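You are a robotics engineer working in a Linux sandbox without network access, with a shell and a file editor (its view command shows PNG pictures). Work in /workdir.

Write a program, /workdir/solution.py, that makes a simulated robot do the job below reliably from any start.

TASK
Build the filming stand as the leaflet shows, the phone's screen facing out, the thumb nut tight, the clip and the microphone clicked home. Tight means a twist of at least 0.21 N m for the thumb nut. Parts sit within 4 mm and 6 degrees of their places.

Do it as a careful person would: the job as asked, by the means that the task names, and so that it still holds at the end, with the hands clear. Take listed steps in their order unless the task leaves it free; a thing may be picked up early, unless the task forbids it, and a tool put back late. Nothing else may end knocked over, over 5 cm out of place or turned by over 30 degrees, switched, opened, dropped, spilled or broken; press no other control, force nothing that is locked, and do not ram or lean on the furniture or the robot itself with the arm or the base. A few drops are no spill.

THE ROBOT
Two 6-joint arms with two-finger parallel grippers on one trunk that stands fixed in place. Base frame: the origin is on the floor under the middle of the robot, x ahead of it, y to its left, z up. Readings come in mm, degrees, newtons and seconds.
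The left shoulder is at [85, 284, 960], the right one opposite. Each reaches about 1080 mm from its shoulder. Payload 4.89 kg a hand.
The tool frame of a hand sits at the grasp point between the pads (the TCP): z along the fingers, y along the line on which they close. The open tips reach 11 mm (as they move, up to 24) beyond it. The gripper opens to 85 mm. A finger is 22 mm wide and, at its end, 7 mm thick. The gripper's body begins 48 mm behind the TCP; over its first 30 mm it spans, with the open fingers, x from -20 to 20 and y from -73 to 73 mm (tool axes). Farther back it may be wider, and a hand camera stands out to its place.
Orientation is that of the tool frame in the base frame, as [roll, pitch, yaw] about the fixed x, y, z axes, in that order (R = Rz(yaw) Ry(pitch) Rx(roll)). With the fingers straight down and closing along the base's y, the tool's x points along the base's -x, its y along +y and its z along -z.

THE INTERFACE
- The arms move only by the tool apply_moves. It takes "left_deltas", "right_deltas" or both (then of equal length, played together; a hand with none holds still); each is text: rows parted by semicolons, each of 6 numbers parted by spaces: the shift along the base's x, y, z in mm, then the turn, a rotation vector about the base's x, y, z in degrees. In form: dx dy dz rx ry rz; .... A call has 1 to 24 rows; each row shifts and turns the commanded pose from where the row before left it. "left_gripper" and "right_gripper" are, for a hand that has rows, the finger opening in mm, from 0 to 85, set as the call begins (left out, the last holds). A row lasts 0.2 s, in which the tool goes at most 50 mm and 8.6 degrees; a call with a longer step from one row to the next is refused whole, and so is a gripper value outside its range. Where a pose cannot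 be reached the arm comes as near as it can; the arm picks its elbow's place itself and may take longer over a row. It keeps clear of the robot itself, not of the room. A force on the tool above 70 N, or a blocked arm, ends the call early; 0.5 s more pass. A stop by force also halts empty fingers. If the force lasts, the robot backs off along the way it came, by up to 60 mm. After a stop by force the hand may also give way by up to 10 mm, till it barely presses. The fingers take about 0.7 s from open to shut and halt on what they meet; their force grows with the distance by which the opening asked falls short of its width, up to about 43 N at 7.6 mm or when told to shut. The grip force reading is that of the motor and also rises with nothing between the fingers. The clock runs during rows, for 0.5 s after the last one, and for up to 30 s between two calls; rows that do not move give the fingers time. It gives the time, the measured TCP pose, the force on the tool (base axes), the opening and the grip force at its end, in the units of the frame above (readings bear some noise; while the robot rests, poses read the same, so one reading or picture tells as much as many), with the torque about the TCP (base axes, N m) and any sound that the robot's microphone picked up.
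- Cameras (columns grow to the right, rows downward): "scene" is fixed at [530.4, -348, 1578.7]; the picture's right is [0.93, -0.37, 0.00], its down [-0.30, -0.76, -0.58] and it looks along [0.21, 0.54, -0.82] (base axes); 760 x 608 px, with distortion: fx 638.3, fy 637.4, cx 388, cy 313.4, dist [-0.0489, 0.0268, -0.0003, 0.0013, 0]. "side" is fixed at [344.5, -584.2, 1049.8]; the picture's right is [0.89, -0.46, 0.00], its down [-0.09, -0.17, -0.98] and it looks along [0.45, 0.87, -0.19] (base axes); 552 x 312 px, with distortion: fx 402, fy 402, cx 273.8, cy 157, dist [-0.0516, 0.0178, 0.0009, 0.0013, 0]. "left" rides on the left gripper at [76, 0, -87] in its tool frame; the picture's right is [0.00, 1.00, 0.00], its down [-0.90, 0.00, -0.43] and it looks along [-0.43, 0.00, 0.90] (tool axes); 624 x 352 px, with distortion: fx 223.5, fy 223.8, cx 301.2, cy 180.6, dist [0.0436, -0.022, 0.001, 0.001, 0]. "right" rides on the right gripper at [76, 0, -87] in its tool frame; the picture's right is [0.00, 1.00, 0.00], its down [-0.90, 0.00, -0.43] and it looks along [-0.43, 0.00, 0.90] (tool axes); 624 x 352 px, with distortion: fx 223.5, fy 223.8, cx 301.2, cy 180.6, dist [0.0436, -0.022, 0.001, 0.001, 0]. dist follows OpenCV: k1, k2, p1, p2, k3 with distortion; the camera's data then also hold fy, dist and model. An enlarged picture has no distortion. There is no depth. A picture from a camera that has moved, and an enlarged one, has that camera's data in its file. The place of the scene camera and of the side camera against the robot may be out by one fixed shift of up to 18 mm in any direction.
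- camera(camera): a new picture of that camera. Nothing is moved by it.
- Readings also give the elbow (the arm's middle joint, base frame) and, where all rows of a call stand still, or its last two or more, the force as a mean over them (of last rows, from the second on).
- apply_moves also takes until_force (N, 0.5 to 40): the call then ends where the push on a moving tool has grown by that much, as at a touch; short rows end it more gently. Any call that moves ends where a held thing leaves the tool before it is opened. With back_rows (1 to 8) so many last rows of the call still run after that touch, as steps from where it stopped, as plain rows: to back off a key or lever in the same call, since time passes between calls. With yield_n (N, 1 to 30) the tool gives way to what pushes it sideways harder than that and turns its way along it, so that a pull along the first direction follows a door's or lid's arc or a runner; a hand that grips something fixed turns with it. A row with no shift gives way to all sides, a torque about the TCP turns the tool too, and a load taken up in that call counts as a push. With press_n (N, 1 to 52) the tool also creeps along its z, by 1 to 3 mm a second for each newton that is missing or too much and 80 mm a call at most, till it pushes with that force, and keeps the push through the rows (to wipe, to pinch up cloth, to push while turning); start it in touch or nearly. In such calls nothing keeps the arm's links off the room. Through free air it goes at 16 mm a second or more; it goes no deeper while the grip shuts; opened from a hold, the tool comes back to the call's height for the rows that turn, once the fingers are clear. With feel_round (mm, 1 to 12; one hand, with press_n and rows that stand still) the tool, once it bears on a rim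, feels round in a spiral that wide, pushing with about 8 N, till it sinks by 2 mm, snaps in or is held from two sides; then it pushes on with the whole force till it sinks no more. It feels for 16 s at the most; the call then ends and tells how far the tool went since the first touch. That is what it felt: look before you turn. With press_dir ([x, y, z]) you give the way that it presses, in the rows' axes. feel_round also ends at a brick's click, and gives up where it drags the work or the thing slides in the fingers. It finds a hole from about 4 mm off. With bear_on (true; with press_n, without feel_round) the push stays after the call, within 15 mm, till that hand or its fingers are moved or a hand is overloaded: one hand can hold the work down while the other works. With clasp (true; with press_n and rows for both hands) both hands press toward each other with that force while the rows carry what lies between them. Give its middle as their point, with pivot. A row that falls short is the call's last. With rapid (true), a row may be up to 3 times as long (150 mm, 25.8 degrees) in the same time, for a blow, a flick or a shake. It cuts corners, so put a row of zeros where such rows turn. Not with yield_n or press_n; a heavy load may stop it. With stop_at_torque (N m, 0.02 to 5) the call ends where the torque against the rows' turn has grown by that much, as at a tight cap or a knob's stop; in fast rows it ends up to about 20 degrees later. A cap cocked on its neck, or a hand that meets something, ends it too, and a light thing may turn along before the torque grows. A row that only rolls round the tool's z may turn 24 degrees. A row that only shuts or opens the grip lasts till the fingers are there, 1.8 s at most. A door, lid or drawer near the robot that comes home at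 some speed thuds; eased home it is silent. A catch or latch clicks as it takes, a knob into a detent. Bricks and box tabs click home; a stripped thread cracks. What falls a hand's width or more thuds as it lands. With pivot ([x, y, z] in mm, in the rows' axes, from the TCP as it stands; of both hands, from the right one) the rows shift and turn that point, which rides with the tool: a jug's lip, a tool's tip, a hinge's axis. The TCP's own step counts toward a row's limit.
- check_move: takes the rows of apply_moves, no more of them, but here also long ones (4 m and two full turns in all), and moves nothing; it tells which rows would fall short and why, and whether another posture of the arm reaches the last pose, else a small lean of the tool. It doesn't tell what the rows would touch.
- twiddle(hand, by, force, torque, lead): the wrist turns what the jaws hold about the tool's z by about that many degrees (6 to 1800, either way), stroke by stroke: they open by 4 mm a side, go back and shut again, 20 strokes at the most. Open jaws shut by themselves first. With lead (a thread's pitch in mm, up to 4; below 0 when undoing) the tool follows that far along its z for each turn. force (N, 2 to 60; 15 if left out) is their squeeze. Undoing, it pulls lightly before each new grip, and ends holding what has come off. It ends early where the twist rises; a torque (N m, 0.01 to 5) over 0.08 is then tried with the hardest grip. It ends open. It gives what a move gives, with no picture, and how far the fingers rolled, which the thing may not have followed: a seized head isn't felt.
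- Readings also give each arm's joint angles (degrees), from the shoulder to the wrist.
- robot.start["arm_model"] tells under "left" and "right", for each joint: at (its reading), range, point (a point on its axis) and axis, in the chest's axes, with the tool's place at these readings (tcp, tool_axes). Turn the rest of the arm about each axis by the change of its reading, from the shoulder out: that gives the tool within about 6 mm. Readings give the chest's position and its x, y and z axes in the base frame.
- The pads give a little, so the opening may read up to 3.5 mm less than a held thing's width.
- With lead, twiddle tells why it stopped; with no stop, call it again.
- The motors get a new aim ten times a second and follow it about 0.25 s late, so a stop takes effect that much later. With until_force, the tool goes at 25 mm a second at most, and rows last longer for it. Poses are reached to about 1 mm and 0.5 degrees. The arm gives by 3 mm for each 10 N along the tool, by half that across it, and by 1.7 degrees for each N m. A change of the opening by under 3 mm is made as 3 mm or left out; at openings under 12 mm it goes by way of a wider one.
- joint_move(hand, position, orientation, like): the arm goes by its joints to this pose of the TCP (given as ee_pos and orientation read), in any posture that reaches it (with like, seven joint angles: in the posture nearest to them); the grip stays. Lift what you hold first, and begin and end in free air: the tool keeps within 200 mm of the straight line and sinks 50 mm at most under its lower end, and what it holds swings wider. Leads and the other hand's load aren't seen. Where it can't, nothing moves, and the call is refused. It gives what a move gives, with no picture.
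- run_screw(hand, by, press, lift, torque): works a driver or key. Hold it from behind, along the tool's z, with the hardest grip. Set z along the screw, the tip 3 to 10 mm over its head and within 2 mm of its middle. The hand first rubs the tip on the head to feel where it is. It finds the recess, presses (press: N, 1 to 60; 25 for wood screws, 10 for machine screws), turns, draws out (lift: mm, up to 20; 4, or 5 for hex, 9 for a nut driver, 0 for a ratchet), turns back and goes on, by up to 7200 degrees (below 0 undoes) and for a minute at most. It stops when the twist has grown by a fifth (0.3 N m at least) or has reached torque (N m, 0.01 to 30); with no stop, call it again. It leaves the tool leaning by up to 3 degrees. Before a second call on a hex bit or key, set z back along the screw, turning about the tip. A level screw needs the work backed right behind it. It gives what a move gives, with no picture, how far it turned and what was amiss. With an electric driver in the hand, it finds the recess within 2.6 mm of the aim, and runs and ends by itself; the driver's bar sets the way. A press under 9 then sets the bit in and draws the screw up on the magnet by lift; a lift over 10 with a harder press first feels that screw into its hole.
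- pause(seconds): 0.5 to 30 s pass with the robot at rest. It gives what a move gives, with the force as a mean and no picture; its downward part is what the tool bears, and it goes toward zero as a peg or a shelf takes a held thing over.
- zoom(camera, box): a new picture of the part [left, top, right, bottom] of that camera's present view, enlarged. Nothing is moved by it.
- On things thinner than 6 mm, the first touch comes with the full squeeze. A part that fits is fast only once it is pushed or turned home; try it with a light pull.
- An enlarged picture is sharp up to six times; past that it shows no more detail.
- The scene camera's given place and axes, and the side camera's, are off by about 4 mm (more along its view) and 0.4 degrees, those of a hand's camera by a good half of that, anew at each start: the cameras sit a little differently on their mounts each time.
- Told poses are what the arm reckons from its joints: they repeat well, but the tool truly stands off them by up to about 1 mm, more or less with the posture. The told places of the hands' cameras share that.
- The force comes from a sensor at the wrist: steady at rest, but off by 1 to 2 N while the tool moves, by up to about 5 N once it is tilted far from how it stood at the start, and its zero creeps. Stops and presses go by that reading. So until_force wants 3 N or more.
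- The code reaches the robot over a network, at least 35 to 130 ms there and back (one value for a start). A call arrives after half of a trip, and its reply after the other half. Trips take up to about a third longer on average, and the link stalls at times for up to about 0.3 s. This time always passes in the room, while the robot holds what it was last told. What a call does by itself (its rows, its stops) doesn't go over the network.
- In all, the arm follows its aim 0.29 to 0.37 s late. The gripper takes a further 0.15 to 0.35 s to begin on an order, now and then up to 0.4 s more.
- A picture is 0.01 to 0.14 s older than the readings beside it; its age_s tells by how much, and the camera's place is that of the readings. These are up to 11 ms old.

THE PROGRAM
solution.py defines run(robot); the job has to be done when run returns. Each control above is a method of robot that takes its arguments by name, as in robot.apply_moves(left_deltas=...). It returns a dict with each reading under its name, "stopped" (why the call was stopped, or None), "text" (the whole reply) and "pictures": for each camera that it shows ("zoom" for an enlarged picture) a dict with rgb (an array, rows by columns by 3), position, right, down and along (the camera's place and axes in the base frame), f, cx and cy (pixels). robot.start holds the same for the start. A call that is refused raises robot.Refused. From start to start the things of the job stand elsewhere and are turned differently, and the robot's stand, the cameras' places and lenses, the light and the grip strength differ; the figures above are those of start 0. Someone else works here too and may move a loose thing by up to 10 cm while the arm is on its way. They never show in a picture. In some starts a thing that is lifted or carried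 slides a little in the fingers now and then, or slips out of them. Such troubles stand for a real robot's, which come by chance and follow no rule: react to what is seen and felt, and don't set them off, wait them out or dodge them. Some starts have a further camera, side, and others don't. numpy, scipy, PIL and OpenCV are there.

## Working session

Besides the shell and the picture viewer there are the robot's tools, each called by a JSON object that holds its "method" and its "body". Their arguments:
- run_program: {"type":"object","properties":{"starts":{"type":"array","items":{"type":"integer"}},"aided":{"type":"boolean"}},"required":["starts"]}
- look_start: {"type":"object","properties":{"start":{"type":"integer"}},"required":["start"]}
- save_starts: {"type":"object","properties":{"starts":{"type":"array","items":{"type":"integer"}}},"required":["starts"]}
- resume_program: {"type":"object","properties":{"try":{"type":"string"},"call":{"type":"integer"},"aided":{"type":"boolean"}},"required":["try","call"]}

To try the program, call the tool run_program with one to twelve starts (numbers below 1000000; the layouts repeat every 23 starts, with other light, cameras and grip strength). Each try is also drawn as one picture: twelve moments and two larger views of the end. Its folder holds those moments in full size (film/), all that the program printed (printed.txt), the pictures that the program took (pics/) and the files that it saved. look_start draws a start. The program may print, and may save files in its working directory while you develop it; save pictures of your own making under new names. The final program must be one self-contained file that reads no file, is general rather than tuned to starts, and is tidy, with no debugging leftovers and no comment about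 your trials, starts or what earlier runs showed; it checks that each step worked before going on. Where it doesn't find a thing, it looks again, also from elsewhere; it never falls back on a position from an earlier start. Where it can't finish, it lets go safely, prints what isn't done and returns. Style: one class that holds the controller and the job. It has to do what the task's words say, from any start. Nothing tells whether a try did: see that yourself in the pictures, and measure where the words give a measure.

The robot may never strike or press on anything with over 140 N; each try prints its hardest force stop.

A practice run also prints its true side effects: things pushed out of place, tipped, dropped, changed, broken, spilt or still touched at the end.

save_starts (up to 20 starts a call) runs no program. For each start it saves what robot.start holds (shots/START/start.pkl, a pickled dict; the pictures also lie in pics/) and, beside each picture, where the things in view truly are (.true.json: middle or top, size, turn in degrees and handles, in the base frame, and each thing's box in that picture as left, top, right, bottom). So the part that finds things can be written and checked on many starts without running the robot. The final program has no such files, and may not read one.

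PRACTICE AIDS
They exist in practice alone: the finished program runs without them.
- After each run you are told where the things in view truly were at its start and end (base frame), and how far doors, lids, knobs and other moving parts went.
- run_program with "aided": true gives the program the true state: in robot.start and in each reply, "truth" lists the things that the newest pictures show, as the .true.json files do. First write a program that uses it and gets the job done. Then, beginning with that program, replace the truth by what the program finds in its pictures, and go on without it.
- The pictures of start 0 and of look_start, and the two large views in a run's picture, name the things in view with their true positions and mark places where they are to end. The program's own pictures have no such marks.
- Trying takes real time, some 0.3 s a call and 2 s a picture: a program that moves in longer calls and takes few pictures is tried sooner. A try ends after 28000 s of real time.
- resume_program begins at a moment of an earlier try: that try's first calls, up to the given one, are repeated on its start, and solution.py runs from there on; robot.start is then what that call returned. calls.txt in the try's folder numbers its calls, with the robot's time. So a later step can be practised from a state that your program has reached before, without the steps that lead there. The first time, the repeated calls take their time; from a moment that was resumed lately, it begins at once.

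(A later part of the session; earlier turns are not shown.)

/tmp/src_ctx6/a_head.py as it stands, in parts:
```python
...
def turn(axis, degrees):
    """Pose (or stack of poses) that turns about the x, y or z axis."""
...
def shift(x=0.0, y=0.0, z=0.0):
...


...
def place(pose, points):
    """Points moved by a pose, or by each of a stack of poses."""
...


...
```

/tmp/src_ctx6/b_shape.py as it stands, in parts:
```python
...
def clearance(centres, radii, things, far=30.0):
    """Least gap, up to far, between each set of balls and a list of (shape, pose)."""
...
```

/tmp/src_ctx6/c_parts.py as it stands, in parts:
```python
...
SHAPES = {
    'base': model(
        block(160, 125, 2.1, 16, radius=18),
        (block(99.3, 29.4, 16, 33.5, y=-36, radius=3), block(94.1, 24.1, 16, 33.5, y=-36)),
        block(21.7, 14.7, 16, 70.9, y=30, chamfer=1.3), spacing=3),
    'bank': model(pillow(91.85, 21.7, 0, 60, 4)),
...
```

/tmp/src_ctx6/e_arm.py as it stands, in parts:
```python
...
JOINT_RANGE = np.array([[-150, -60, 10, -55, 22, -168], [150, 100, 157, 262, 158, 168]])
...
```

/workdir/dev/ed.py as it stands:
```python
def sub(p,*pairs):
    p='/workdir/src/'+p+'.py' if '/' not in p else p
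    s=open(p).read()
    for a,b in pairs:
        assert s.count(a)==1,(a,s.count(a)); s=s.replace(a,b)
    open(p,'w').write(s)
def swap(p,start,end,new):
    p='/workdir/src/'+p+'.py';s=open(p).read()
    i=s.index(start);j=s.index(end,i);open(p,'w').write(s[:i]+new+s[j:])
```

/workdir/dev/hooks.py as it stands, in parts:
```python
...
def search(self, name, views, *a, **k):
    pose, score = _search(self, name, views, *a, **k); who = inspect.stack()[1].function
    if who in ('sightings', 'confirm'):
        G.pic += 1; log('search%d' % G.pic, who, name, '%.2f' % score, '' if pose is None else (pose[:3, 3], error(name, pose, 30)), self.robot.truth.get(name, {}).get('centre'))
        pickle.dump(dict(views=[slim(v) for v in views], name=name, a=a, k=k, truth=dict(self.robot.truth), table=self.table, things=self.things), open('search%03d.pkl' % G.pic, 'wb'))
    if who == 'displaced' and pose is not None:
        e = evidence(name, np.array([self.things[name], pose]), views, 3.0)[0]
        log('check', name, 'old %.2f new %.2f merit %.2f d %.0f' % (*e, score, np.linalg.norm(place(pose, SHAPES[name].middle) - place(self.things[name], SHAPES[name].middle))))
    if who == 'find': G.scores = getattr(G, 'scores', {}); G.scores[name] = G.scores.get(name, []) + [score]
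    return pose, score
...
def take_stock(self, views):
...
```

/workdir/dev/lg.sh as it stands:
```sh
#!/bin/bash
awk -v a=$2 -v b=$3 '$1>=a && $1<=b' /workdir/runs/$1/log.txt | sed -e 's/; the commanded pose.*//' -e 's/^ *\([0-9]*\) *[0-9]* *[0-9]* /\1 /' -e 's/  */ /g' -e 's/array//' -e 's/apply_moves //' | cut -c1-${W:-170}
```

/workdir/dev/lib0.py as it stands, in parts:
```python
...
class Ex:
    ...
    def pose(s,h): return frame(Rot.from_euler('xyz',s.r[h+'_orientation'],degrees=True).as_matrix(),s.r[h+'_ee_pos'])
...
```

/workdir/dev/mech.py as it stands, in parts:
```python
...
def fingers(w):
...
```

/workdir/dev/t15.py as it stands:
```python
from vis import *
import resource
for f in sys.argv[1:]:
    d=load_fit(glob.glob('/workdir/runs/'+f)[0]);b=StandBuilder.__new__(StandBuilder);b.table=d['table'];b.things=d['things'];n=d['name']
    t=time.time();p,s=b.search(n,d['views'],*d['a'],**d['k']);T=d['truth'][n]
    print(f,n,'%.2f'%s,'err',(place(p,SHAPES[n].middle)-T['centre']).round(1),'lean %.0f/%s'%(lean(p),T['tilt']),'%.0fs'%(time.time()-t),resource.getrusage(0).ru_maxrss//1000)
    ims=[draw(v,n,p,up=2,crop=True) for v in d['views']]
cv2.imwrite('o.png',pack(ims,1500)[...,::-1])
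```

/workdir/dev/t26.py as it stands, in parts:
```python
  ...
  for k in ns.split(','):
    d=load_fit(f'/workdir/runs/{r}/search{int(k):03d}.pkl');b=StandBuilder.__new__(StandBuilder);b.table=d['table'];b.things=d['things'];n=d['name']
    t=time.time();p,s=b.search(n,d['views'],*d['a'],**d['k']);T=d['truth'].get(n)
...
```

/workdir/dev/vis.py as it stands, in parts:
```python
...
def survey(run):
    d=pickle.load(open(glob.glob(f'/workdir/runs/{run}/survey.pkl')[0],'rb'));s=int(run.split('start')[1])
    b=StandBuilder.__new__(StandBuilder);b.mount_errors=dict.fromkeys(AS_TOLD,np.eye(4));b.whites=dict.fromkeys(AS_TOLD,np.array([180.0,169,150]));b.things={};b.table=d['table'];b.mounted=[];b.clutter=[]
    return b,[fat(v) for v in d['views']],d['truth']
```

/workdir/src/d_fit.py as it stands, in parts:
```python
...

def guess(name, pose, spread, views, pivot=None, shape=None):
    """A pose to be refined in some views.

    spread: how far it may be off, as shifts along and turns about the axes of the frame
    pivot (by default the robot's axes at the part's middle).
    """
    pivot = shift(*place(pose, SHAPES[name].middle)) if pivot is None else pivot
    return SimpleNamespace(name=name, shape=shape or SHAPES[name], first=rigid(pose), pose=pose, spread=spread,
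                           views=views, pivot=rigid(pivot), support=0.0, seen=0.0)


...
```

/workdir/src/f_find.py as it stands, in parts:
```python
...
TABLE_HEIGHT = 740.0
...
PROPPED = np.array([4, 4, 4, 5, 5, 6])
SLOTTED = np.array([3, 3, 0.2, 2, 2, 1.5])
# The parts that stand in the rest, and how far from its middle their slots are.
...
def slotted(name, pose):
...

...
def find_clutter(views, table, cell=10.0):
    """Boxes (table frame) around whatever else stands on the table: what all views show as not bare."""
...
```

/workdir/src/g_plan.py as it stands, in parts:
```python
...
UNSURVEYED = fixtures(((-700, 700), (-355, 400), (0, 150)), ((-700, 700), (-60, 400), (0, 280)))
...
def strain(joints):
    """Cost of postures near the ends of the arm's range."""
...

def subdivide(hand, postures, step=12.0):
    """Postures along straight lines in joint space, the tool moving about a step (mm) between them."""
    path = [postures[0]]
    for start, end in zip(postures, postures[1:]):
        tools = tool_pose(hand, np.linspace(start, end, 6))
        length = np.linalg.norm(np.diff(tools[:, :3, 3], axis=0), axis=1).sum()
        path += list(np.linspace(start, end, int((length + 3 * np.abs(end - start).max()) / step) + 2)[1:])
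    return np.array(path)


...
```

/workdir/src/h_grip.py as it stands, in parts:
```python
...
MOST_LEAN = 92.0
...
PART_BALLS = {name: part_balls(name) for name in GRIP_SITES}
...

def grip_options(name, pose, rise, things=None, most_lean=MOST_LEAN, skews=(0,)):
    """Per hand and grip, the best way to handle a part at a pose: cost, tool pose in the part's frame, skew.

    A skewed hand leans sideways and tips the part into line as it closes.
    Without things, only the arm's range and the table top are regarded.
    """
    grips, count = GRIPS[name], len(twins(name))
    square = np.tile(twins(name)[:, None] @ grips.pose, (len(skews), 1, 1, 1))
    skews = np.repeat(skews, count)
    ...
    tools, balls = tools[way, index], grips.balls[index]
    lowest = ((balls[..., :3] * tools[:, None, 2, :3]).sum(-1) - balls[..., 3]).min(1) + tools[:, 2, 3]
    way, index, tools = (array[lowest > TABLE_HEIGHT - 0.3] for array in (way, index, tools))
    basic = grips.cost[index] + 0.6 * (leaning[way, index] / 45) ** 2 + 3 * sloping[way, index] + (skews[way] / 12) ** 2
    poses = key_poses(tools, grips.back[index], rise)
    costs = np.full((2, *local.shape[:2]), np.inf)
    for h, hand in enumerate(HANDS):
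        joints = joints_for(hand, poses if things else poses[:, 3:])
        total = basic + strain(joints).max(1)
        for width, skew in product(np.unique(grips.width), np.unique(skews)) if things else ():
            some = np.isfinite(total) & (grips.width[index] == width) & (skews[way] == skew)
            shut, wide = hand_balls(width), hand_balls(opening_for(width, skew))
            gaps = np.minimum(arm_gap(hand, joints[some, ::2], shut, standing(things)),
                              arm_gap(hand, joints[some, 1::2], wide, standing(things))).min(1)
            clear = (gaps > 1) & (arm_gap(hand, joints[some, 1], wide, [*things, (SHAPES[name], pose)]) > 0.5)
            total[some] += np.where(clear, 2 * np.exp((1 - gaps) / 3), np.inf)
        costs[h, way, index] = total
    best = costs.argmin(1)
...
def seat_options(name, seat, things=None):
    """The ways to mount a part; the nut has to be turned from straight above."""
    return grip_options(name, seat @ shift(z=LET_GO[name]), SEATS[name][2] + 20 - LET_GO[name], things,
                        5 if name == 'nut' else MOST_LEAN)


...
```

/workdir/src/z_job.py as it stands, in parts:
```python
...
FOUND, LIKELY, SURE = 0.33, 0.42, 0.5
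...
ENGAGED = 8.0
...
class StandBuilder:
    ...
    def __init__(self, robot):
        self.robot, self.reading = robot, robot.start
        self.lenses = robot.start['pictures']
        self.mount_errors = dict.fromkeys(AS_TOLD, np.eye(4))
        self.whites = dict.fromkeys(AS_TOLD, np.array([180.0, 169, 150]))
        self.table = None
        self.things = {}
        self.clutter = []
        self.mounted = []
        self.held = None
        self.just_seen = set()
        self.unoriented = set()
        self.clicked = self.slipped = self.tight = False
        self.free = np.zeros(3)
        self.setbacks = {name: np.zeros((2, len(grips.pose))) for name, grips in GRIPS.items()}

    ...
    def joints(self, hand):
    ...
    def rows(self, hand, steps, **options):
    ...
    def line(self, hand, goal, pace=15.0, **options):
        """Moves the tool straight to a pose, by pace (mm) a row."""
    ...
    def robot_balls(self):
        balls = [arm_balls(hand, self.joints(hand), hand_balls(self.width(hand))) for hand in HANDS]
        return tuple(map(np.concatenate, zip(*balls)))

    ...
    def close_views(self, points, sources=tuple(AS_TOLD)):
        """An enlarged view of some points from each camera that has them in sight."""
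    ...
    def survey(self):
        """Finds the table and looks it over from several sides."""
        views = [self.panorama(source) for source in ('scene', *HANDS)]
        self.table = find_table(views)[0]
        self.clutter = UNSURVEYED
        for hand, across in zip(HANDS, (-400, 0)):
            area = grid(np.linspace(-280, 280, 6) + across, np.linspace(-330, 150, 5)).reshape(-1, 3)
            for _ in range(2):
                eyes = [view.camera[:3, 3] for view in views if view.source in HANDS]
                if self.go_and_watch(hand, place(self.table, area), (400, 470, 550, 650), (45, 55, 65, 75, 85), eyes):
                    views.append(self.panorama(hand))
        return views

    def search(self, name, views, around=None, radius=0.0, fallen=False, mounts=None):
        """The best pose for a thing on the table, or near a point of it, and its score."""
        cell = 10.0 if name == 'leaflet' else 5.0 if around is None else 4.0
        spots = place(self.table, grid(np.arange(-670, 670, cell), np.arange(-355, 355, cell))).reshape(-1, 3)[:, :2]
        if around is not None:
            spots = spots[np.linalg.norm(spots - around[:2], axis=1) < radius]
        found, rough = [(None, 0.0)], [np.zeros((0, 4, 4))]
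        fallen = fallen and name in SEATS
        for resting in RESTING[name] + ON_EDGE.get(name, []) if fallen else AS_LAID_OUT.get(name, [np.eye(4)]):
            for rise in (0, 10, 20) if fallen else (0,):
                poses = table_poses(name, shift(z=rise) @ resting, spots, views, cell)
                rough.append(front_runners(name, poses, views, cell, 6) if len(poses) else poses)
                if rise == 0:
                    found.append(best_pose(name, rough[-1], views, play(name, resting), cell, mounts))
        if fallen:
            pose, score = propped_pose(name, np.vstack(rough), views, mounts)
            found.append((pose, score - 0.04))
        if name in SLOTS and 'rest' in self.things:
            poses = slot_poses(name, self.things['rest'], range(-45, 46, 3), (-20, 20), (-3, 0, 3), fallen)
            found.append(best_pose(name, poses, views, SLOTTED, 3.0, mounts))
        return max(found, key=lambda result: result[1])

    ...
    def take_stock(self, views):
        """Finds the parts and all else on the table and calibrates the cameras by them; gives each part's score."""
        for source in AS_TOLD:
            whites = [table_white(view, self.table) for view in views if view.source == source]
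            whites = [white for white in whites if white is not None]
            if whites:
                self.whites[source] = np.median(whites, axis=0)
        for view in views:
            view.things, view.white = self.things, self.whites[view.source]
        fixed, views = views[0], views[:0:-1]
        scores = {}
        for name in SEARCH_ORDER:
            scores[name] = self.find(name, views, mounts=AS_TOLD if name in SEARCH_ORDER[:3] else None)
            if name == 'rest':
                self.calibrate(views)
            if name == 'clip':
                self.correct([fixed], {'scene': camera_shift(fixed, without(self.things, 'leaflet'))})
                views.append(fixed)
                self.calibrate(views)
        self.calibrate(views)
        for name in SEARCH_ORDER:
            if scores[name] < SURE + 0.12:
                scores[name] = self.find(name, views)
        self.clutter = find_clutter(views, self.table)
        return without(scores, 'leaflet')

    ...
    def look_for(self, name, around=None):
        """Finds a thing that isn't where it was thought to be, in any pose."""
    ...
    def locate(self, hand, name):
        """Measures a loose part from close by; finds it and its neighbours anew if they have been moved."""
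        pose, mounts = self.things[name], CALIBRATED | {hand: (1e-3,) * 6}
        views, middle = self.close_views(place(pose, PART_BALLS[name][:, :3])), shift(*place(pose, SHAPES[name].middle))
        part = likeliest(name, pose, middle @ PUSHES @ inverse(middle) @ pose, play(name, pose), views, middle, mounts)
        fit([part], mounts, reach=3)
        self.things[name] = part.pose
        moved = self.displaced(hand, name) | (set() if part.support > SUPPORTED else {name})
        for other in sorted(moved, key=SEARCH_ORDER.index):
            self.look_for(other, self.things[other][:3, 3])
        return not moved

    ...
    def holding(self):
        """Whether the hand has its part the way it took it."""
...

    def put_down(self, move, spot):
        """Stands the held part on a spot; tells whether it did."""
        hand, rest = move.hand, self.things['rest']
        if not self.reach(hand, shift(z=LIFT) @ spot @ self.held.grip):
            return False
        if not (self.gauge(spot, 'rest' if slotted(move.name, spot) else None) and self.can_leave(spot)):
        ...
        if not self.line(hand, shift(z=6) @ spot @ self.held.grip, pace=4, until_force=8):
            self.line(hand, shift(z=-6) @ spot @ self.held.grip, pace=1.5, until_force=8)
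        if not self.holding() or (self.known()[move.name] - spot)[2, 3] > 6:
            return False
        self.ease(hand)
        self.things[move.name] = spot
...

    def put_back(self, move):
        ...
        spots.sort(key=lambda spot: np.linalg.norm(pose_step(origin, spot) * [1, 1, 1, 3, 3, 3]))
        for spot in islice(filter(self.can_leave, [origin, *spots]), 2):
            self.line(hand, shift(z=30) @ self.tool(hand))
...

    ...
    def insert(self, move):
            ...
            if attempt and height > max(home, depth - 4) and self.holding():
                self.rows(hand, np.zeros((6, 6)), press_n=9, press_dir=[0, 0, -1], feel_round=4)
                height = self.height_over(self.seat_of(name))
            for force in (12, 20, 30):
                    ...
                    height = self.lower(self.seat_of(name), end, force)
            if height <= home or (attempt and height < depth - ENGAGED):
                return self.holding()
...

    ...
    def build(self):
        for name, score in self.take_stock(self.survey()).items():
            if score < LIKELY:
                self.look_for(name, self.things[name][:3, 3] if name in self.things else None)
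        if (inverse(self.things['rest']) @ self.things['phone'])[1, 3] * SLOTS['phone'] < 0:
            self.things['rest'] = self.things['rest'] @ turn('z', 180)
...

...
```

```bash
cd /workdir/dev; ./lg.sh 023_start13 286 320 | head -12; python - <<'E'
from ed import *
sub('g_plan',
('''def subdivide(hand, postures, step=12.0):''','''def stretch(joints):
    """Cost of postures that leave too little reach to make up for a part that sits askew in the fingers."""
    spare = 212 * (np.cos(np.radians(JOINT_RANGE[0, 2])) - np.cos(np.radians(joints[..., 2])))
    return np.nan_to_num(10 * (1 - spare / 32).clip(0) ** 2)


def subdivide(hand, postures, step=12.0):'''))
sub('h_grip',
("def grip_options(name, pose, rise, things=None, most_lean=MOST_LEAN, skews=(0,)):","def grip_options(name, pose, rise, things=None, most_lean=MOST_LEAN, skews=(0,), seating=False):"),
("        total = basic + strain(joints).max(1)\n","        total = basic + (strain(joints) + seating * stretch(joints)).max(1)\n"),
("                        5 if name == 'nut' else MOST_LEAN)","                        5 if name == 'nut' else MOST_LEAN, seating=True)"))
sub('d_fit',
('''def guess(name,''','''def level_frame(name, pose):
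    """The frame at a part's middle whose z axis is upright and whose y axis goes the way of the part's."""
    return shift(*place(pose, SHAPES[name].middle)) @ turn('z', np.degrees(np.arctan2(-pose[0, 1], pose[1, 1])))


def guess(name,'''),
("    pivot (by default the robot's axes at the part's middle).","    pivot (by default the part's level frame)."),
("    pivot = shift(*place(pose, SHAPES[name].middle)) if pivot is None else pivot","    pivot = level_frame(name, pose) if pivot is None else pivot"))
sub('f_find',("SLOTTED = np.array([3, 3, 0.2, 2, 2, 1.5])","SLOTTED = np.array([3, 3, 0.2, 2, 0.05, 1.5])"))
sub('z_job',
("""        views, middle = self.close_views(place(pose, PART_BALLS[name][:, :3])), shift(*place(pose, SHAPES[name].middle))
""","""        views, middle = self.close_views(place(pose, PART_BALLS[name][:, :3])), level_frame(name, pose)
"""),
("""            if height <= home or (attempt and height < depth - ENGAGED):""","""            if height <= home or (attempt and height < depth - ENGAGED) or not self.holding():"""),
("""                self.rows(hand, np.zeros((6, 6)), press_n=9, press_dir=[0, 0, -1], feel_round=4)
""","""                self.feel_round(hand)
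"""),
('''    def put_down(self, move, spot):''','''    def feel_round(self, hand):
        """Lets the held part, which bears on a rim, find its way in."""
        self.rows(hand, np.zeros((6, 6)), press_n=9, press_dir=[0, 0, -1], feel_round=4)

    def put_down(self, move, spot):'''),
("""            self.line(hand, shift(z=-6) @ spot @ self.held.grip, pace=1.5, until_force=8)
""","""            self.line(hand, shift(z=-6) @ spot @ self.held.grip, pace=1.5, until_force=8)
        elif slotted(move.name, spot) and self.holding():
            self.feel_round(hand)
"""),
("""        for spot in islice(filter(self.can_leave, [origin, *spots]), 2):""","""        for spot in islice(filter(self.can_leave, spots if slotted(move.name, origin) else [origin, *spots]), 2):"""),
("""        found, rough = [(None, 0.0)], [np.zeros((0, 4, 4))]
""","""        if self.clutter is not UNSURVEYED:
            points = np.c_[spots, np.full(len(spots), TABLE_HEIGHT + 40)]
            spots = spots[clearance(points[:, None], 0.0, [(shape, self.table) for shape in self.clutter]) > -4]
        found, rough = [(None, 0.0)], [np.zeros((0, 4, 4))]
"""),
("""        \"\"\"Finds the parts and all else on the table and calibrates the cameras by them; gives each part's score.\"\"\"""","""        \"\"\"Finds the parts on the table and calibrates the cameras by them; gives each part's score.\"\"\""""),
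("""        self.clutter = find_clutter(views, self.table)
        return without""","""        return without"""),
("""        for name, score in self.take_stock(self.survey()).items():
            if score < LIKELY:
                self.look_for(name, self.things[name][:3, 3] if name in self.things else None)
""","""        views = self.survey()
        for name, score in self.take_stock(views).items():
            if score < LIKELY:
                self.look_for(name, self.things[name][:3, 3] if name in self.things else None)
        self.clutter = find_clutter(views, self.table)
"""),
("""        self.clutter = UNSURVEYED
        for hand""","""        for hand"""),
("        self.clutter = []\n","        self.clutter = UNSURVEYED\n"))
E
sed -i 's/b.mounted=\[\];b.clutter=\[\]/b.mounted=[];b.clutter=UNSURVEYED/' vis.py; sed -i "s/b.things=d\['things'\];n=/b.things=d['things'];b.clutter=d.get('clutter',[]);n=/" t26.py t15.py
sed -i "s/table=self.table, things=self.things), open('search/table=self.table, things=self.things, clutter=[] if self.clutter is UNSURVEYED else self.clutter), open('search/" hooks.py; cat t9.py
```

```text
290 fit29 clip l sup 0.88/161 [-0.2 -0.1 -0. 0. 0. -0. ] 
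292 check clip old 0.26 new 0.45 merit 0.50 d 1
292 look_for clip [755.8 -39.7 740.1]
306 search30 sightings clip 0.48 (([755.6, -38.8, 740. ]), '') None
311 search31 confirm clip 0.51 (([755.6, -39.9, 739.8]), '') None
311 FAIL locate left -> False 
311 FAIL pick_up <clip left #28 seat> -> False 
311 FAIL carry -> False 
311 carry <clip left #28 seat>
316 fit32 clip l sup 0.89/161 [ 0.5 0.1 -0. -0. 0. 0.7] 
from t7 import *
for s in map(int,sys.argv[1:]):
    b,th=world(s);t=time.time();o=[]
    c=b.choose_site()
    if c:
        for n in c[1]: m=b.next_move(n,c[0]);b.things[n]=m.spot;o.append('clear '+n)
        m=b.base_move(c[0],b.things)[0];o.append('BASE %s %s %.0f'%(m.hand,(m.spot-b.things['base'])[:2,3].round(),(heading(m.spot)-heading(b.things['base'])+180)%360-180));b.things['base']=m.spot
    o.append('%.1f'%b.site_cost(b.things,{name: pick_options(name, b.things[name], b.obstacles(without(b.things, name))).cost for name in SEATS}))
    o.append('%.0fs'%(time.time()-t))
    def do(n,early):
        for k in range(4):
            m=b.next_move(n)
            if m is None: o.append(n+' NONE');break
            if m.spot is None:
                if not early: o.append('%s %s %d/%d'%(n,m.hand[0],180-lean(b.things[n]@m.take)+.5,180-lean(b.seat_of(n)@m.leave)+.5))
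                break
            o.append('[%s %s %d>%s%d]'%(n,m.hand[0],180-lean(b.things[n]@m.take)+.5,m.spot[:2,3].round().astype(int),lean(m.spot)));b.things[n]=m.spot
    for n in SEATS:
        if n=='bar':
            for p in list(SEATS)[3:]:
                if p not in SLOTS: do(p,True)
        do(n,False);b.things[n]=b.seat_of(n);b.mounted.append(n)
    print(s,'%.0fs'%(time.time()-t),'; '.join(o),flush=True)
```

```bash
cd /workdir; ls; wc -l src/*.py; ls runs | tail -12; nproc; free -g | head -2
```

```text
dev
pics
runs
shots
solution.py
src
start0
    83 src/a_head.py
   164 src/b_shape.py
    65 src/c_parts.py
   190 src/d_fit.py
    90 src/e_arm.py
   397 src/f_find.py
   146 src/g_plan.py
   257 src/h_grip.py
   949 src/z_job.py
  2341 total
021_start9
022_start23
022_start24
022_start25
022_start26
022_start33
023_start12
023_start13
023_start14
023_start15
023_start16
023_start17
2
               total        used        free      shared  buff/cache   available
Mem:               3           0           2           0           0           3
```

```bash
cd /workdir; cat src/z_job.py | sed -n 1,420p
```

```text
# ---------------------------------------------------------------- the job

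SEARCH_ORDER = ('leaflet', 'base', 'bar', 'rest', 'phone', 'filter', 'bank', 'cradle', 'battery', 'foam',
                'nut', 'clip', 'mic', 'light', 'pole')
# How far a camera's pose may be off: as told, once it is calibrated, and against its own hand.
AS_TOLD = {'left': (2, 2, 4.5, 0.2, 0.2, 0.2), 'right': (2, 2, 4.5, 0.2, 0.2, 0.2), 'scene': (4, 4, 12, 0.3, 0.3, 0.3)}
CALIBRATED = dict.fromkeys(AS_TOLD, (1.5, 1.5, 2, 0.12, 0.12, 0.12))
OWN_CAMERA = (0.6, 0.6, 1.0, 0.08, 0.08, 0.08)
# How far a part's pose may be off: in the fingers (tool axes), and on the stand.
IN_HAND = (2.5, 0.3, 2.5, 0.4, 4, 0.5)
ON_STAND = (2, 2, 0.7, 0.4, 0.4, 1.5)
IN_SEAT = (2, 2, 4, 2, 2, 3)
# Where else to look for it: slid in the fingers, and pushed aside with the stand.
SLIDES = np.array([shift(x, 0, z) @ turn('y', pitch) for x, z, pitch in
                   product(range(-30, 31, 3), range(-21, 43, 3), range(-24, 25, 3))])
PUSHES = np.array([shift(x, y) @ turn('z', yaw) for x, y, yaw in
                   product(range(-12, 13, 3), range(-12, 13, 3), range(-6, 7, 3))])
# Scores from which a search's result is possible, likely and sure.
FOUND, LIKELY, SURE = 0.33, 0.42, 0.5
# Fingers that stand closer than this have nothing between them.
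EMPTY = 1.3
# Distances and elevations from which a camera overlooks a part of the table.
OVERVIEW = (280, 350, 430, 550), (40, 55, 70, 85)
# How far a part may seem to be off a seat in which it sits well.
SEATED = np.array([3, 3, 2.5, 4, 4, 4])
GIVE = np.array([0.15, 0.15, 0.35])
SNAP_FITS = ('clip', 'mic')
NUT_TORQUE = 0.3
MOST_PUSH = 55.0
# How deep a part has to be in its seat to stay there.
ENGAGED = 8.0
DETOUR = 4.0
# Parts that pass close by a taller neighbour come in from this far off along their y axis.
BYPASS = {'phone': -20, 'battery': 20}
SLACK = {'clip': 5.0, 'mic': 5.0}


class StandBuilder:
    """Controls the robot and builds the stand."""

    def __init__(self, robot):
        self.robot, self.reading = robot, robot.start
        self.lenses = robot.start['pictures']
        self.mount_errors = dict.fromkeys(AS_TOLD, np.eye(4))
        self.whites = dict.fromkeys(AS_TOLD, np.array([180.0, 169, 150]))
        self.table = None
        self.things = {}
        self.clutter = UNSURVEYED
        self.mounted = []
        self.held = None
        self.just_seen = set()
        self.unoriented = set()
        self.clicked = self.slipped = self.tight = False
        self.free = np.zeros(3)
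        self.setbacks = {name: np.zeros((2, len(grips.pose))) for name, grips in GRIPS.items()}

    # ---- readings and simple moves

    def call(self, control, **arguments):
        self.reading = getattr(self.robot, control)(**arguments)
        self.clicked |= any(sound in self.reading['text'] for sound in ('heard: snap', 'heard: click'))
        self.slipped |= 'left the tool' in (self.reading['stopped'] or '')
        return self.reading['stopped']

    def tool(self, hand):
        rotation = Rotation.from_euler('xyz', self.reading[hand + '_orientation'], degrees=True)
        return frame(rotation.as_matrix(), self.reading[hand + '_ee_pos'])

    def joints(self, hand):
        return np.delete(self.reading[hand + '_joint angles'], 2)

    def width(self, hand):
        return float(np.clip(self.reading[hand + '_width'], 0, 85))

    def force(self, hand):
        return np.array(self.reading[hand + '_wrist_force'])

    def rows(self, hand, steps, **options):
        text = '; '.join(' '.join(f'{number:.3f}' for number in step) for step in steps)
        return self.call('apply_moves', **{hand + '_deltas': text}, **options)

    def nudge(self, hand, way, **options):
        return self.rows(hand, [np.r_[way, 0, 0, 0] / 2] * 2, **options)

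    def follow(self, hand, poses, **options):
        """Leads the tool through poses, one row each; returns why it was stopped, if it was."""
        for first in range(0, len(poses), 24):
            path = [self.tool(hand), *poses[first:first + 24]]
            steps = np.array([pose_step(start, end) for start, end in zip(path, path[1:])])
            if np.linalg.norm(steps[0, :3]) > 49 or np.linalg.norm(steps[0, 3:]) > 8.5:
                return 'the tool is off its path'
            stopped = self.rows(hand, steps, **options)
            if stopped:
                return stopped
        return None

    def line(self, hand, goal, pace=15.0, **options):
        """Moves the tool straight to a pose, by pace (mm) a row."""
        start = self.tool(hand)
        step = pose_step(start, goal)
        count = int(max(np.linalg.norm(step[:3]) / pace, np.linalg.norm(step[3:]) / 5)) + 1
        return self.follow(hand, [apply_step(start, step * (i + 1) / count) for i in range(count)], **options)

    def settle(self, hand, goal):
        """Works off the small sideways error that friction in the joints leaves."""
        for _ in range(5):
            error = goal[:3, 3] - self.tool(hand)[:3, 3]
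            if np.hypot(*error[:2]) < 0.35:
                return
            self.nudge(hand, 0.6 * error)

    def ease(self, hand):
        """Gives way till the force on the tool is about what it was in free air."""
        for _ in range(3):
            extra = self.force(hand) - self.free
            if np.linalg.norm(extra) < 4:
                return
            self.nudge(hand, 0.8 * GIVE * extra)

    def grip(self, hand, opening):
        """Sets the fingers' opening and waits till they stand."""
        self.rows(hand, np.zeros((4, 6)), **{hand + '_gripper': float(opening)})
        for _ in range(3):
            before = self.width(hand)
            if abs(before - opening) < 1 or self.reading[hand + '_finger_force'] > 25:
                return
            self.call('pause', seconds=0.5)
            if abs(self.width(hand) - before) < 0.3:
                return

    # ---- moving through the room

    def known(self):
        """The poses of all things, a held one included."""
        if self.held is None:
            return dict(self.things)
        return self.things | {self.held.name: self.tool(self.held.hand) @ inverse(self.held.grip)}

    def carries(self, hand):
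        return self.held is not None and self.held.hand == hand

    def tool_balls(self, hand):
        balls = hand_balls(self.width(hand))
        if not self.carries(hand):
            return balls
        part = PART_BALLS[self.held.name]
        return np.vstack([np.c_[place(inverse(self.held.grip), part[:, :3]), part[:, 3]], balls])

    def robot_balls(self):
        balls = [arm_balls(hand, self.joints(hand), hand_balls(self.width(hand))) for hand in HANDS]
        return tuple(map(np.concatenate, zip(*balls)))

    def obstacles(self, things):
        """The room and some things in it, as a list of (shape, pose)."""
        return ([(shape, np.eye(4)) for shape in TRUNK] + [(shape, self.table) for shape in ROOM + self.clutter]
                + [(SHAPES[name], pose) for name, pose in things.items()])

    def surroundings(self, hand, others=()):
        """All that an arm has to keep clear of; others are postures that the other arm is going to take."""
        postures = [self.joints(OTHER[hand]), *others]
        return self.obstacles(self.things) + [arm_obstacle(OTHER[hand], postures)]

    def travel(self, hand, goal):
        """Takes an arm to a posture through free air; tells whether it got there."""
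        if self.carries(hand) and not self.holding():
            return False
        path = plan_path(hand, self.joints(hand), goal, self.tool_balls(hand), self.surroundings(hand),
                         TABLE_HEIGHT + 165)
        if path is None or self.follow(hand, thin_out(tool_pose(hand, path))):
            return False
        return np.linalg.norm(self.tool(hand)[:3, 3] - tool_pose(hand, goal)[:3, 3]) < 10

    def park(self, hand, others=()):
        """Takes an arm well out of the way."""
        postures = parking_postures(hand)
        postures = postures[arm_gap(hand, postures, self.tool_balls(hand), self.surroundings(hand, others)) > 25]
        outward = (tool_pose(hand, postures) @ SIDE[hand])[:, 1, 3] * SIDE[hand][1, 1]
        costs = strain(postures) + np.abs(postures - self.joints(hand)).sum(1) / 300 + np.abs(outward + 520) / 150
        return any(self.travel(hand, postures[i]) for i in np.argsort(costs)[:4])

    def reach(self, hand, pose):
        """Takes the tool to a pose through free air, parking the other arm if it is in the way."""
        goal = joints_for(hand, pose)
        if np.isnan(goal[0]):
            return False
        if clearance(*arm_balls(hand, goal, self.tool_balls(hand)), self.surroundings(hand)[-1:]) > 15:
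            if self.travel(hand, goal):
                return True
        self.park(OTHER[hand], np.linspace(self.joints(hand), goal, 4)[1:])
        return self.travel(hand, goal)

    # ---- pictures

    def camera(self, source):
        lens = self.lenses[source]
        if source in HANDS:
            return self.tool(source) @ HAND_CAMERA @ self.mount_errors[source]
        told = frame(np.c_[lens['right'], lens['down'], lens['along']], lens['position'])
        return rigid(told) @ self.mount_errors[source]

    def view(self, source, boxes):
        """A view made of enlargements of some boxes, given as fractions of the camera's picture."""
        size = np.tile(self.lenses[source]['rgb'].shape[1::-1], 2)
        tiles = [self.robot.zoom(camera=source, box=[round(float(v), 1) for v in box * size])['pictures']['zoom']
                 for box in np.asarray(boxes)]
        view = make_view(source, stitch(tiles) if len(tiles) > 1 else tiles[0], self.camera(source),
                         *self.robot_balls(), self.known())
        white = None if self.table is None else table_white(view, self.table)
        view.white = self.whites[source] if white is None else white
        return view

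    def panorama(self, source):
        return self.view(source, [(x, y, x + 0.52, y + 0.52) for x, y in product((0, 0.48), repeat=2)])

    def close_views(self, points, sources=tuple(AS_TOLD)):
        """An enlarged view of some points from each camera that has them in sight."""
        views = []
        for source in sources:
            camera = self.camera(source)
            spots = picture_spots(self.lenses[source], place(inverse(camera), points))
            seen = ((spots > 0) & (spots < 1)).all(1) & past_balls(points, camera[:3, 3], *self.robot_balls())
            if seen.mean() > 0.25:
                low, high = spots[seen].min(0), spots[seen].max(0)
                half = np.clip(0.57 * (high - low).max(), 1 / 12, 0.5)
                middle = ((low + high) / 2).clip(half, 1 - half)
                views.append(self.view(source, [np.r_[middle - half, middle + half]]))
        return views

    def go_and_watch(self, hand, points, distances, elevations, shunned=(), others=()):
        """Takes a hand to where its camera sees most of some points, from another side than some shunned eyes.

        others: postures that the other arm is going to take, the first one while it is watched.
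        """
        target, now = points.mean(0), self.joints(hand)
        postures, cameras = viewpoints(hand, target, distances, elevations)
        postures, cameras = np.vstack([[now], postures]), np.vstack([[self.camera(hand)], cameras])
        eyes, spots = cameras[:, :3, 3], picture_spots(self.lenses[hand], place(inverse(cameras), points))
        seen = ((spots > 0.05) & (spots < (0.95, 0.85))).all(-1)
        costs = (strain(postures) + np.abs(postures - now).sum(1) / 500
                 + np.linalg.norm(eyes - target, axis=1) / 400 + 4 * (1 - seen.mean(1)))
        costs[0] -= 0.2
        for eye in shunned:
            costs += 5 * np.exp(-np.linalg.norm(unit(eyes - target) - unit(eye - target), axis=1) / 0.25)
        best = np.argsort(costs)[:900]
        best = best[arm_gap(hand, postures[best], self.tool_balls(hand), self.surroundings(hand, others)) > 25][:80]
        other = OTHER[hand]
        balls = arm_balls(other, others[0] if len(others) else self.joints(other), hand_balls(self.width(other)))
        for i in best:
            own = arm_balls(hand, postures[i], self.tool_balls(hand))
            costs[i] += 4 * np.mean(seen[i] & ~(past_balls(points, eyes[i], *balls) & past_balls(points, eyes[i], *own)))
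        return any(i == 0 or self.travel(hand, postures[i]) for i in sorted(best, key=costs.__getitem__)[:4])

    def watch_anew(self, points, views, distances, elevations):
        """Takes a hand, if possible a free and near one, to see some points from a new side; gives that hand."""
        middle = points.mean(0)
        eyes = both_sides([view.camera[:3, 3] for view in views], middle)
        hands = sorted(self.nearest_hands(middle), key=self.carries)
        return list(islice((hand for hand in hands if self.go_and_watch(hand, points, distances, elevations, eyes)), 1))

    # ---- finding the parts

    def survey(self):
        """Finds the table and looks it over from several sides."""
        views = [self.panorama(source) for source in ('scene', *HANDS)]
        self.table = find_table(views)[0]
        for hand, across in zip(HANDS, (-400, 0)):
            area = grid(np.linspace(-280, 280, 6) + across, np.linspace(-330, 150, 5)).reshape(-1, 3)
            for _ in range(2):
                eyes = [view.camera[:3, 3] for view in views if view.source in HANDS]
                if self.go_and_watch(hand, place(self.table, area), (400, 470, 550, 650), (45, 55, 65, 75, 85), eyes):
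                    views.append(self.panorama(hand))
        return views

    def search(self, name, views, around=None, radius=0.0, fallen=False, mounts=None):
        """The best pose for a thing on the table, or near a point of it, and its score."""
        cell = 10.0 if name == 'leaflet' else 5.0 if around is None else 4.0
        spots = place(self.table, grid(np.arange(-670, 670, cell), np.arange(-355, 355, cell))).reshape(-1, 3)[:, :2]
        if around is not None:
            spots = spots[np.linalg.norm(spots - around[:2], axis=1) < radius]
        if self.clutter is not UNSURVEYED:
            points = np.c_[spots, np.full(len(spots), TABLE_HEIGHT + 40)]
            spots = spots[clearance(points[:, None], 0.0, [(shape, self.table) for shape in self.clutter]) > -4]
        found, rough = [(None, 0.0)], [np.zeros((0, 4, 4))]
        fallen = fallen and name in SEATS
        for resting in RESTING[name] + ON_EDGE.get(name, []) if fallen else AS_LAID_OUT.get(name, [np.eye(4)]):
            for rise in (0, 10, 20) if fallen else (0,):
                poses = table_poses(name, shift(z=rise) @ resting, spots, views, cell)
                rough.append(front_runners(name, poses, views, cell, 6) if len(poses) else poses)
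                if rise == 0:
                    found.append(best_pose(name, rough[-1], views, play(name, resting), cell, mounts))
        if fallen:
            pose, score = propped_pose(name, np.vstack(rough), views, mounts)
            found.append((pose, score - 0.04))
        if name in SLOTS and 'rest' in self.things:
            poses = slot_poses(name, self.things['rest'], range(-45, 46, 3), (-20, 20), (-3, 0, 3), fallen)
            found.append(best_pose(name, poses, views, SLOTTED, 3.0, mounts))
        return max(found, key=lambda result: result[1])

    def find(self, name, views, **options):
        """Takes the result of a search as a thing's pose if it is good enough; gives its score."""
        pose, score = self.search(name, views, **options)
        if score > FOUND:
            self.things[name] = pose
        return score

    def calibrate(self, views):
        """Fits the cameras' mounting errors together with the poses of the things found so far."""
        guesses = [guess(name, pose, play(name, pose), views) for name, pose in without(self.things, 'leaflet').items()]
        errors = fit(guesses, AS_TOLD, reach=4)
        self.things.update({item.name: item.pose for item in guesses})
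        self.correct(views, errors)

    def correct(self, views, errors):
        for source, error in errors.items():
            self.mount_errors[source] = self.mount_errors[source] @ error
            for view in views:
                if view.source == source:
                    view.camera = view.camera @ error

    def take_stock(self, views):
        """Finds the parts on the table and calibrates the cameras by them; gives each part's score."""
        for source in AS_TOLD:
            whites = [table_white(view, self.table) for view in views if view.source == source]
            whites = [white for white in whites if white is not None]
            if whites:
                self.whites[source] = np.median(whites, axis=0)
        for view in views:
            view.things, view.white = self.things, self.whites[view.source]
        fixed, views = views[0], views[:0:-1]
        scores = {}
        for name in SEARCH_ORDER:
            scores[name] = self.find(name, views, mounts=AS_TOLD if name in SEARCH_ORDER[:3] else None)
            if name == 'rest':
                self.calibrate(views)
            if name == 'clip':
                self.correct([fixed], {'scene': camera_shift(fixed, without(self.things, 'leaflet'))})
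                views.append(fixed)
                self.calibrate(views)
        self.calibrate(views)
        for name in SEARCH_ORDER:
            if scores[name] < SURE + 0.12:
                scores[name] = self.find(name, views)
        return without(scores, 'leaflet')

    def nearest_hands(self, point):
        return sorted(HANDS, key=lambda hand: np.linalg.norm(place(SIDE[hand], ARM_FOOT) - point))

    def sightings(self, name, around):
        """Looks round a point, then all over the table, from ever new sides; yields a thing's poses and scores."""
        views, places = [], [] if around is None else [around] * 2
        for middle in places + [place(self.table, (x, -130, 0)) for x in (-430, -150, 130) * 2]:
            views[:0] = map(self.panorama, self.watch_anew(patch(middle), views, *OVERVIEW))
            if len(views) >= 2:
                near = around if len(views) == 2 else None
                pose, score = self.search(name, [*views[:3], self.panorama('scene')], near, 300, fallen=True)
                if score > FOUND:
                    yield pose, score

    def confirm(self, name, pose):
        """Searches again, in enlarged views, where a thing may be; gives the pose and its score."""
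        points = place(pose @ shift(*SHAPES[name].middle), wall(*np.outer(SHAPES[name].half + 15, (-1, 1))))
        views = self.close_views(points)
        views[:0] = self.close_views(points, self.watch_anew(points, views, *OVERVIEW))
        pose, score = self.search(name, views, place(pose, CORES[name][0]), 45, fallen=True)
        if name == 'filter' and score > FOUND:
            # It is nearly square.
            pose, score = best_pose(name, flipped(name, pose, 'y', np.array([0, 90])), views, PROPPED, 3.0)
        return pose, score if len(views) > 1 else 0.7 * score

    def look_for(self, name, around=None):
        """Finds a thing that isn't where it was thought to be, in any pose."""
        former = {part: self.things.pop(part) for part in (name, *(self.mounted if name == 'base' else ()))
                  if part in self.things}
        best, most = None, LIKELY
        for sighting, first in self.sightings(name, around):
            pose, score = self.confirm(name, sighting)
            score = max(score, (score + first) / 2)
            if score > most:
                best, most = pose, score
            if score > SURE:
                break
        if best is None:
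            self.things.update(former)
            raise RuntimeError(f'the {name} is nowhere to be seen')
        self.things[name] = best
        self.things.update((part, self.seat_of(part)) for part in self.mounted if part not in self.things)
        self.just_seen.add(name)
        self.unoriented |= {name} & MARKS.keys()

    def displaced(self, hand, name):
        """Those of a part and its loose neighbours that seem to have been moved."""
        here, names = self.things[name][:3, 3], set()
        views = [self.view(hand, [(0, 0, 1, 1)]), *self.close_views(patch(here), ['scene'])]
        for other, pose in without(self.things, 'leaflet', *self.just_seen, *self.mounted).items():
            (score,), (shown,) = evidence(other, pose[None], views, 3.0)
            if other == name or (np.linalg.norm(pose[:3, 3] - here) < 220 and shown > 0.3 and score < 0.35):
                found, merit = self.search(other, views, place(pose, CORES[other][0]), 125)
                if merit > LIKELY and evidence(other, found[None], views, 3.0)[0][0] > score + 0.12:
                    names.add(other)
        return names

    def orient(self, name, either_end):
        """Makes sure which face of the phone is its screen and, if in doubt, which end of a part is its top."""
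        pose, views = self.things[name], []
        middle, (width, _, height) = place(pose, SHAPES[name].middle), SHAPES[name].half
        face = place(pose, grid(np.linspace(-width, width, 4), np.linspace(0, 2 * height, 3)).reshape(-1, 3)[:, [0, 2, 1]])
        eyes = [middle + pose[:3, :3] @ (turn('y', angle)[:3, 0] * 300) for angle in range(0, 360, 30)]
        hands = self.nearest_hands(middle)
        for hand in hands[0], *hands, *hands:
            if self.go_and_watch(hand, face, (250, 330, 430), (25, 35, 45, 65), eyes):
                views += self.close_views(face, [hand])
                eyes.append(self.camera(hand)[:3, 3])
            front = sum(screen_votes(self.things[name], view) for view in views) if name == 'phone' else 1.0
            pose = self.things[name] if front >= 0 else flipped(name, self.things[name], 'z')
            top = sum(top_votes(name, pose, view) for view in views) if either_end else 1.0
            if abs(front) > 0.45 and (abs(top) > 0.45 or (name == 'phone' and pose[2, 1] < -0.8)):
                break
        self.things[name] = pose if top >= 0 else flipped(name, pose, 'y')
```

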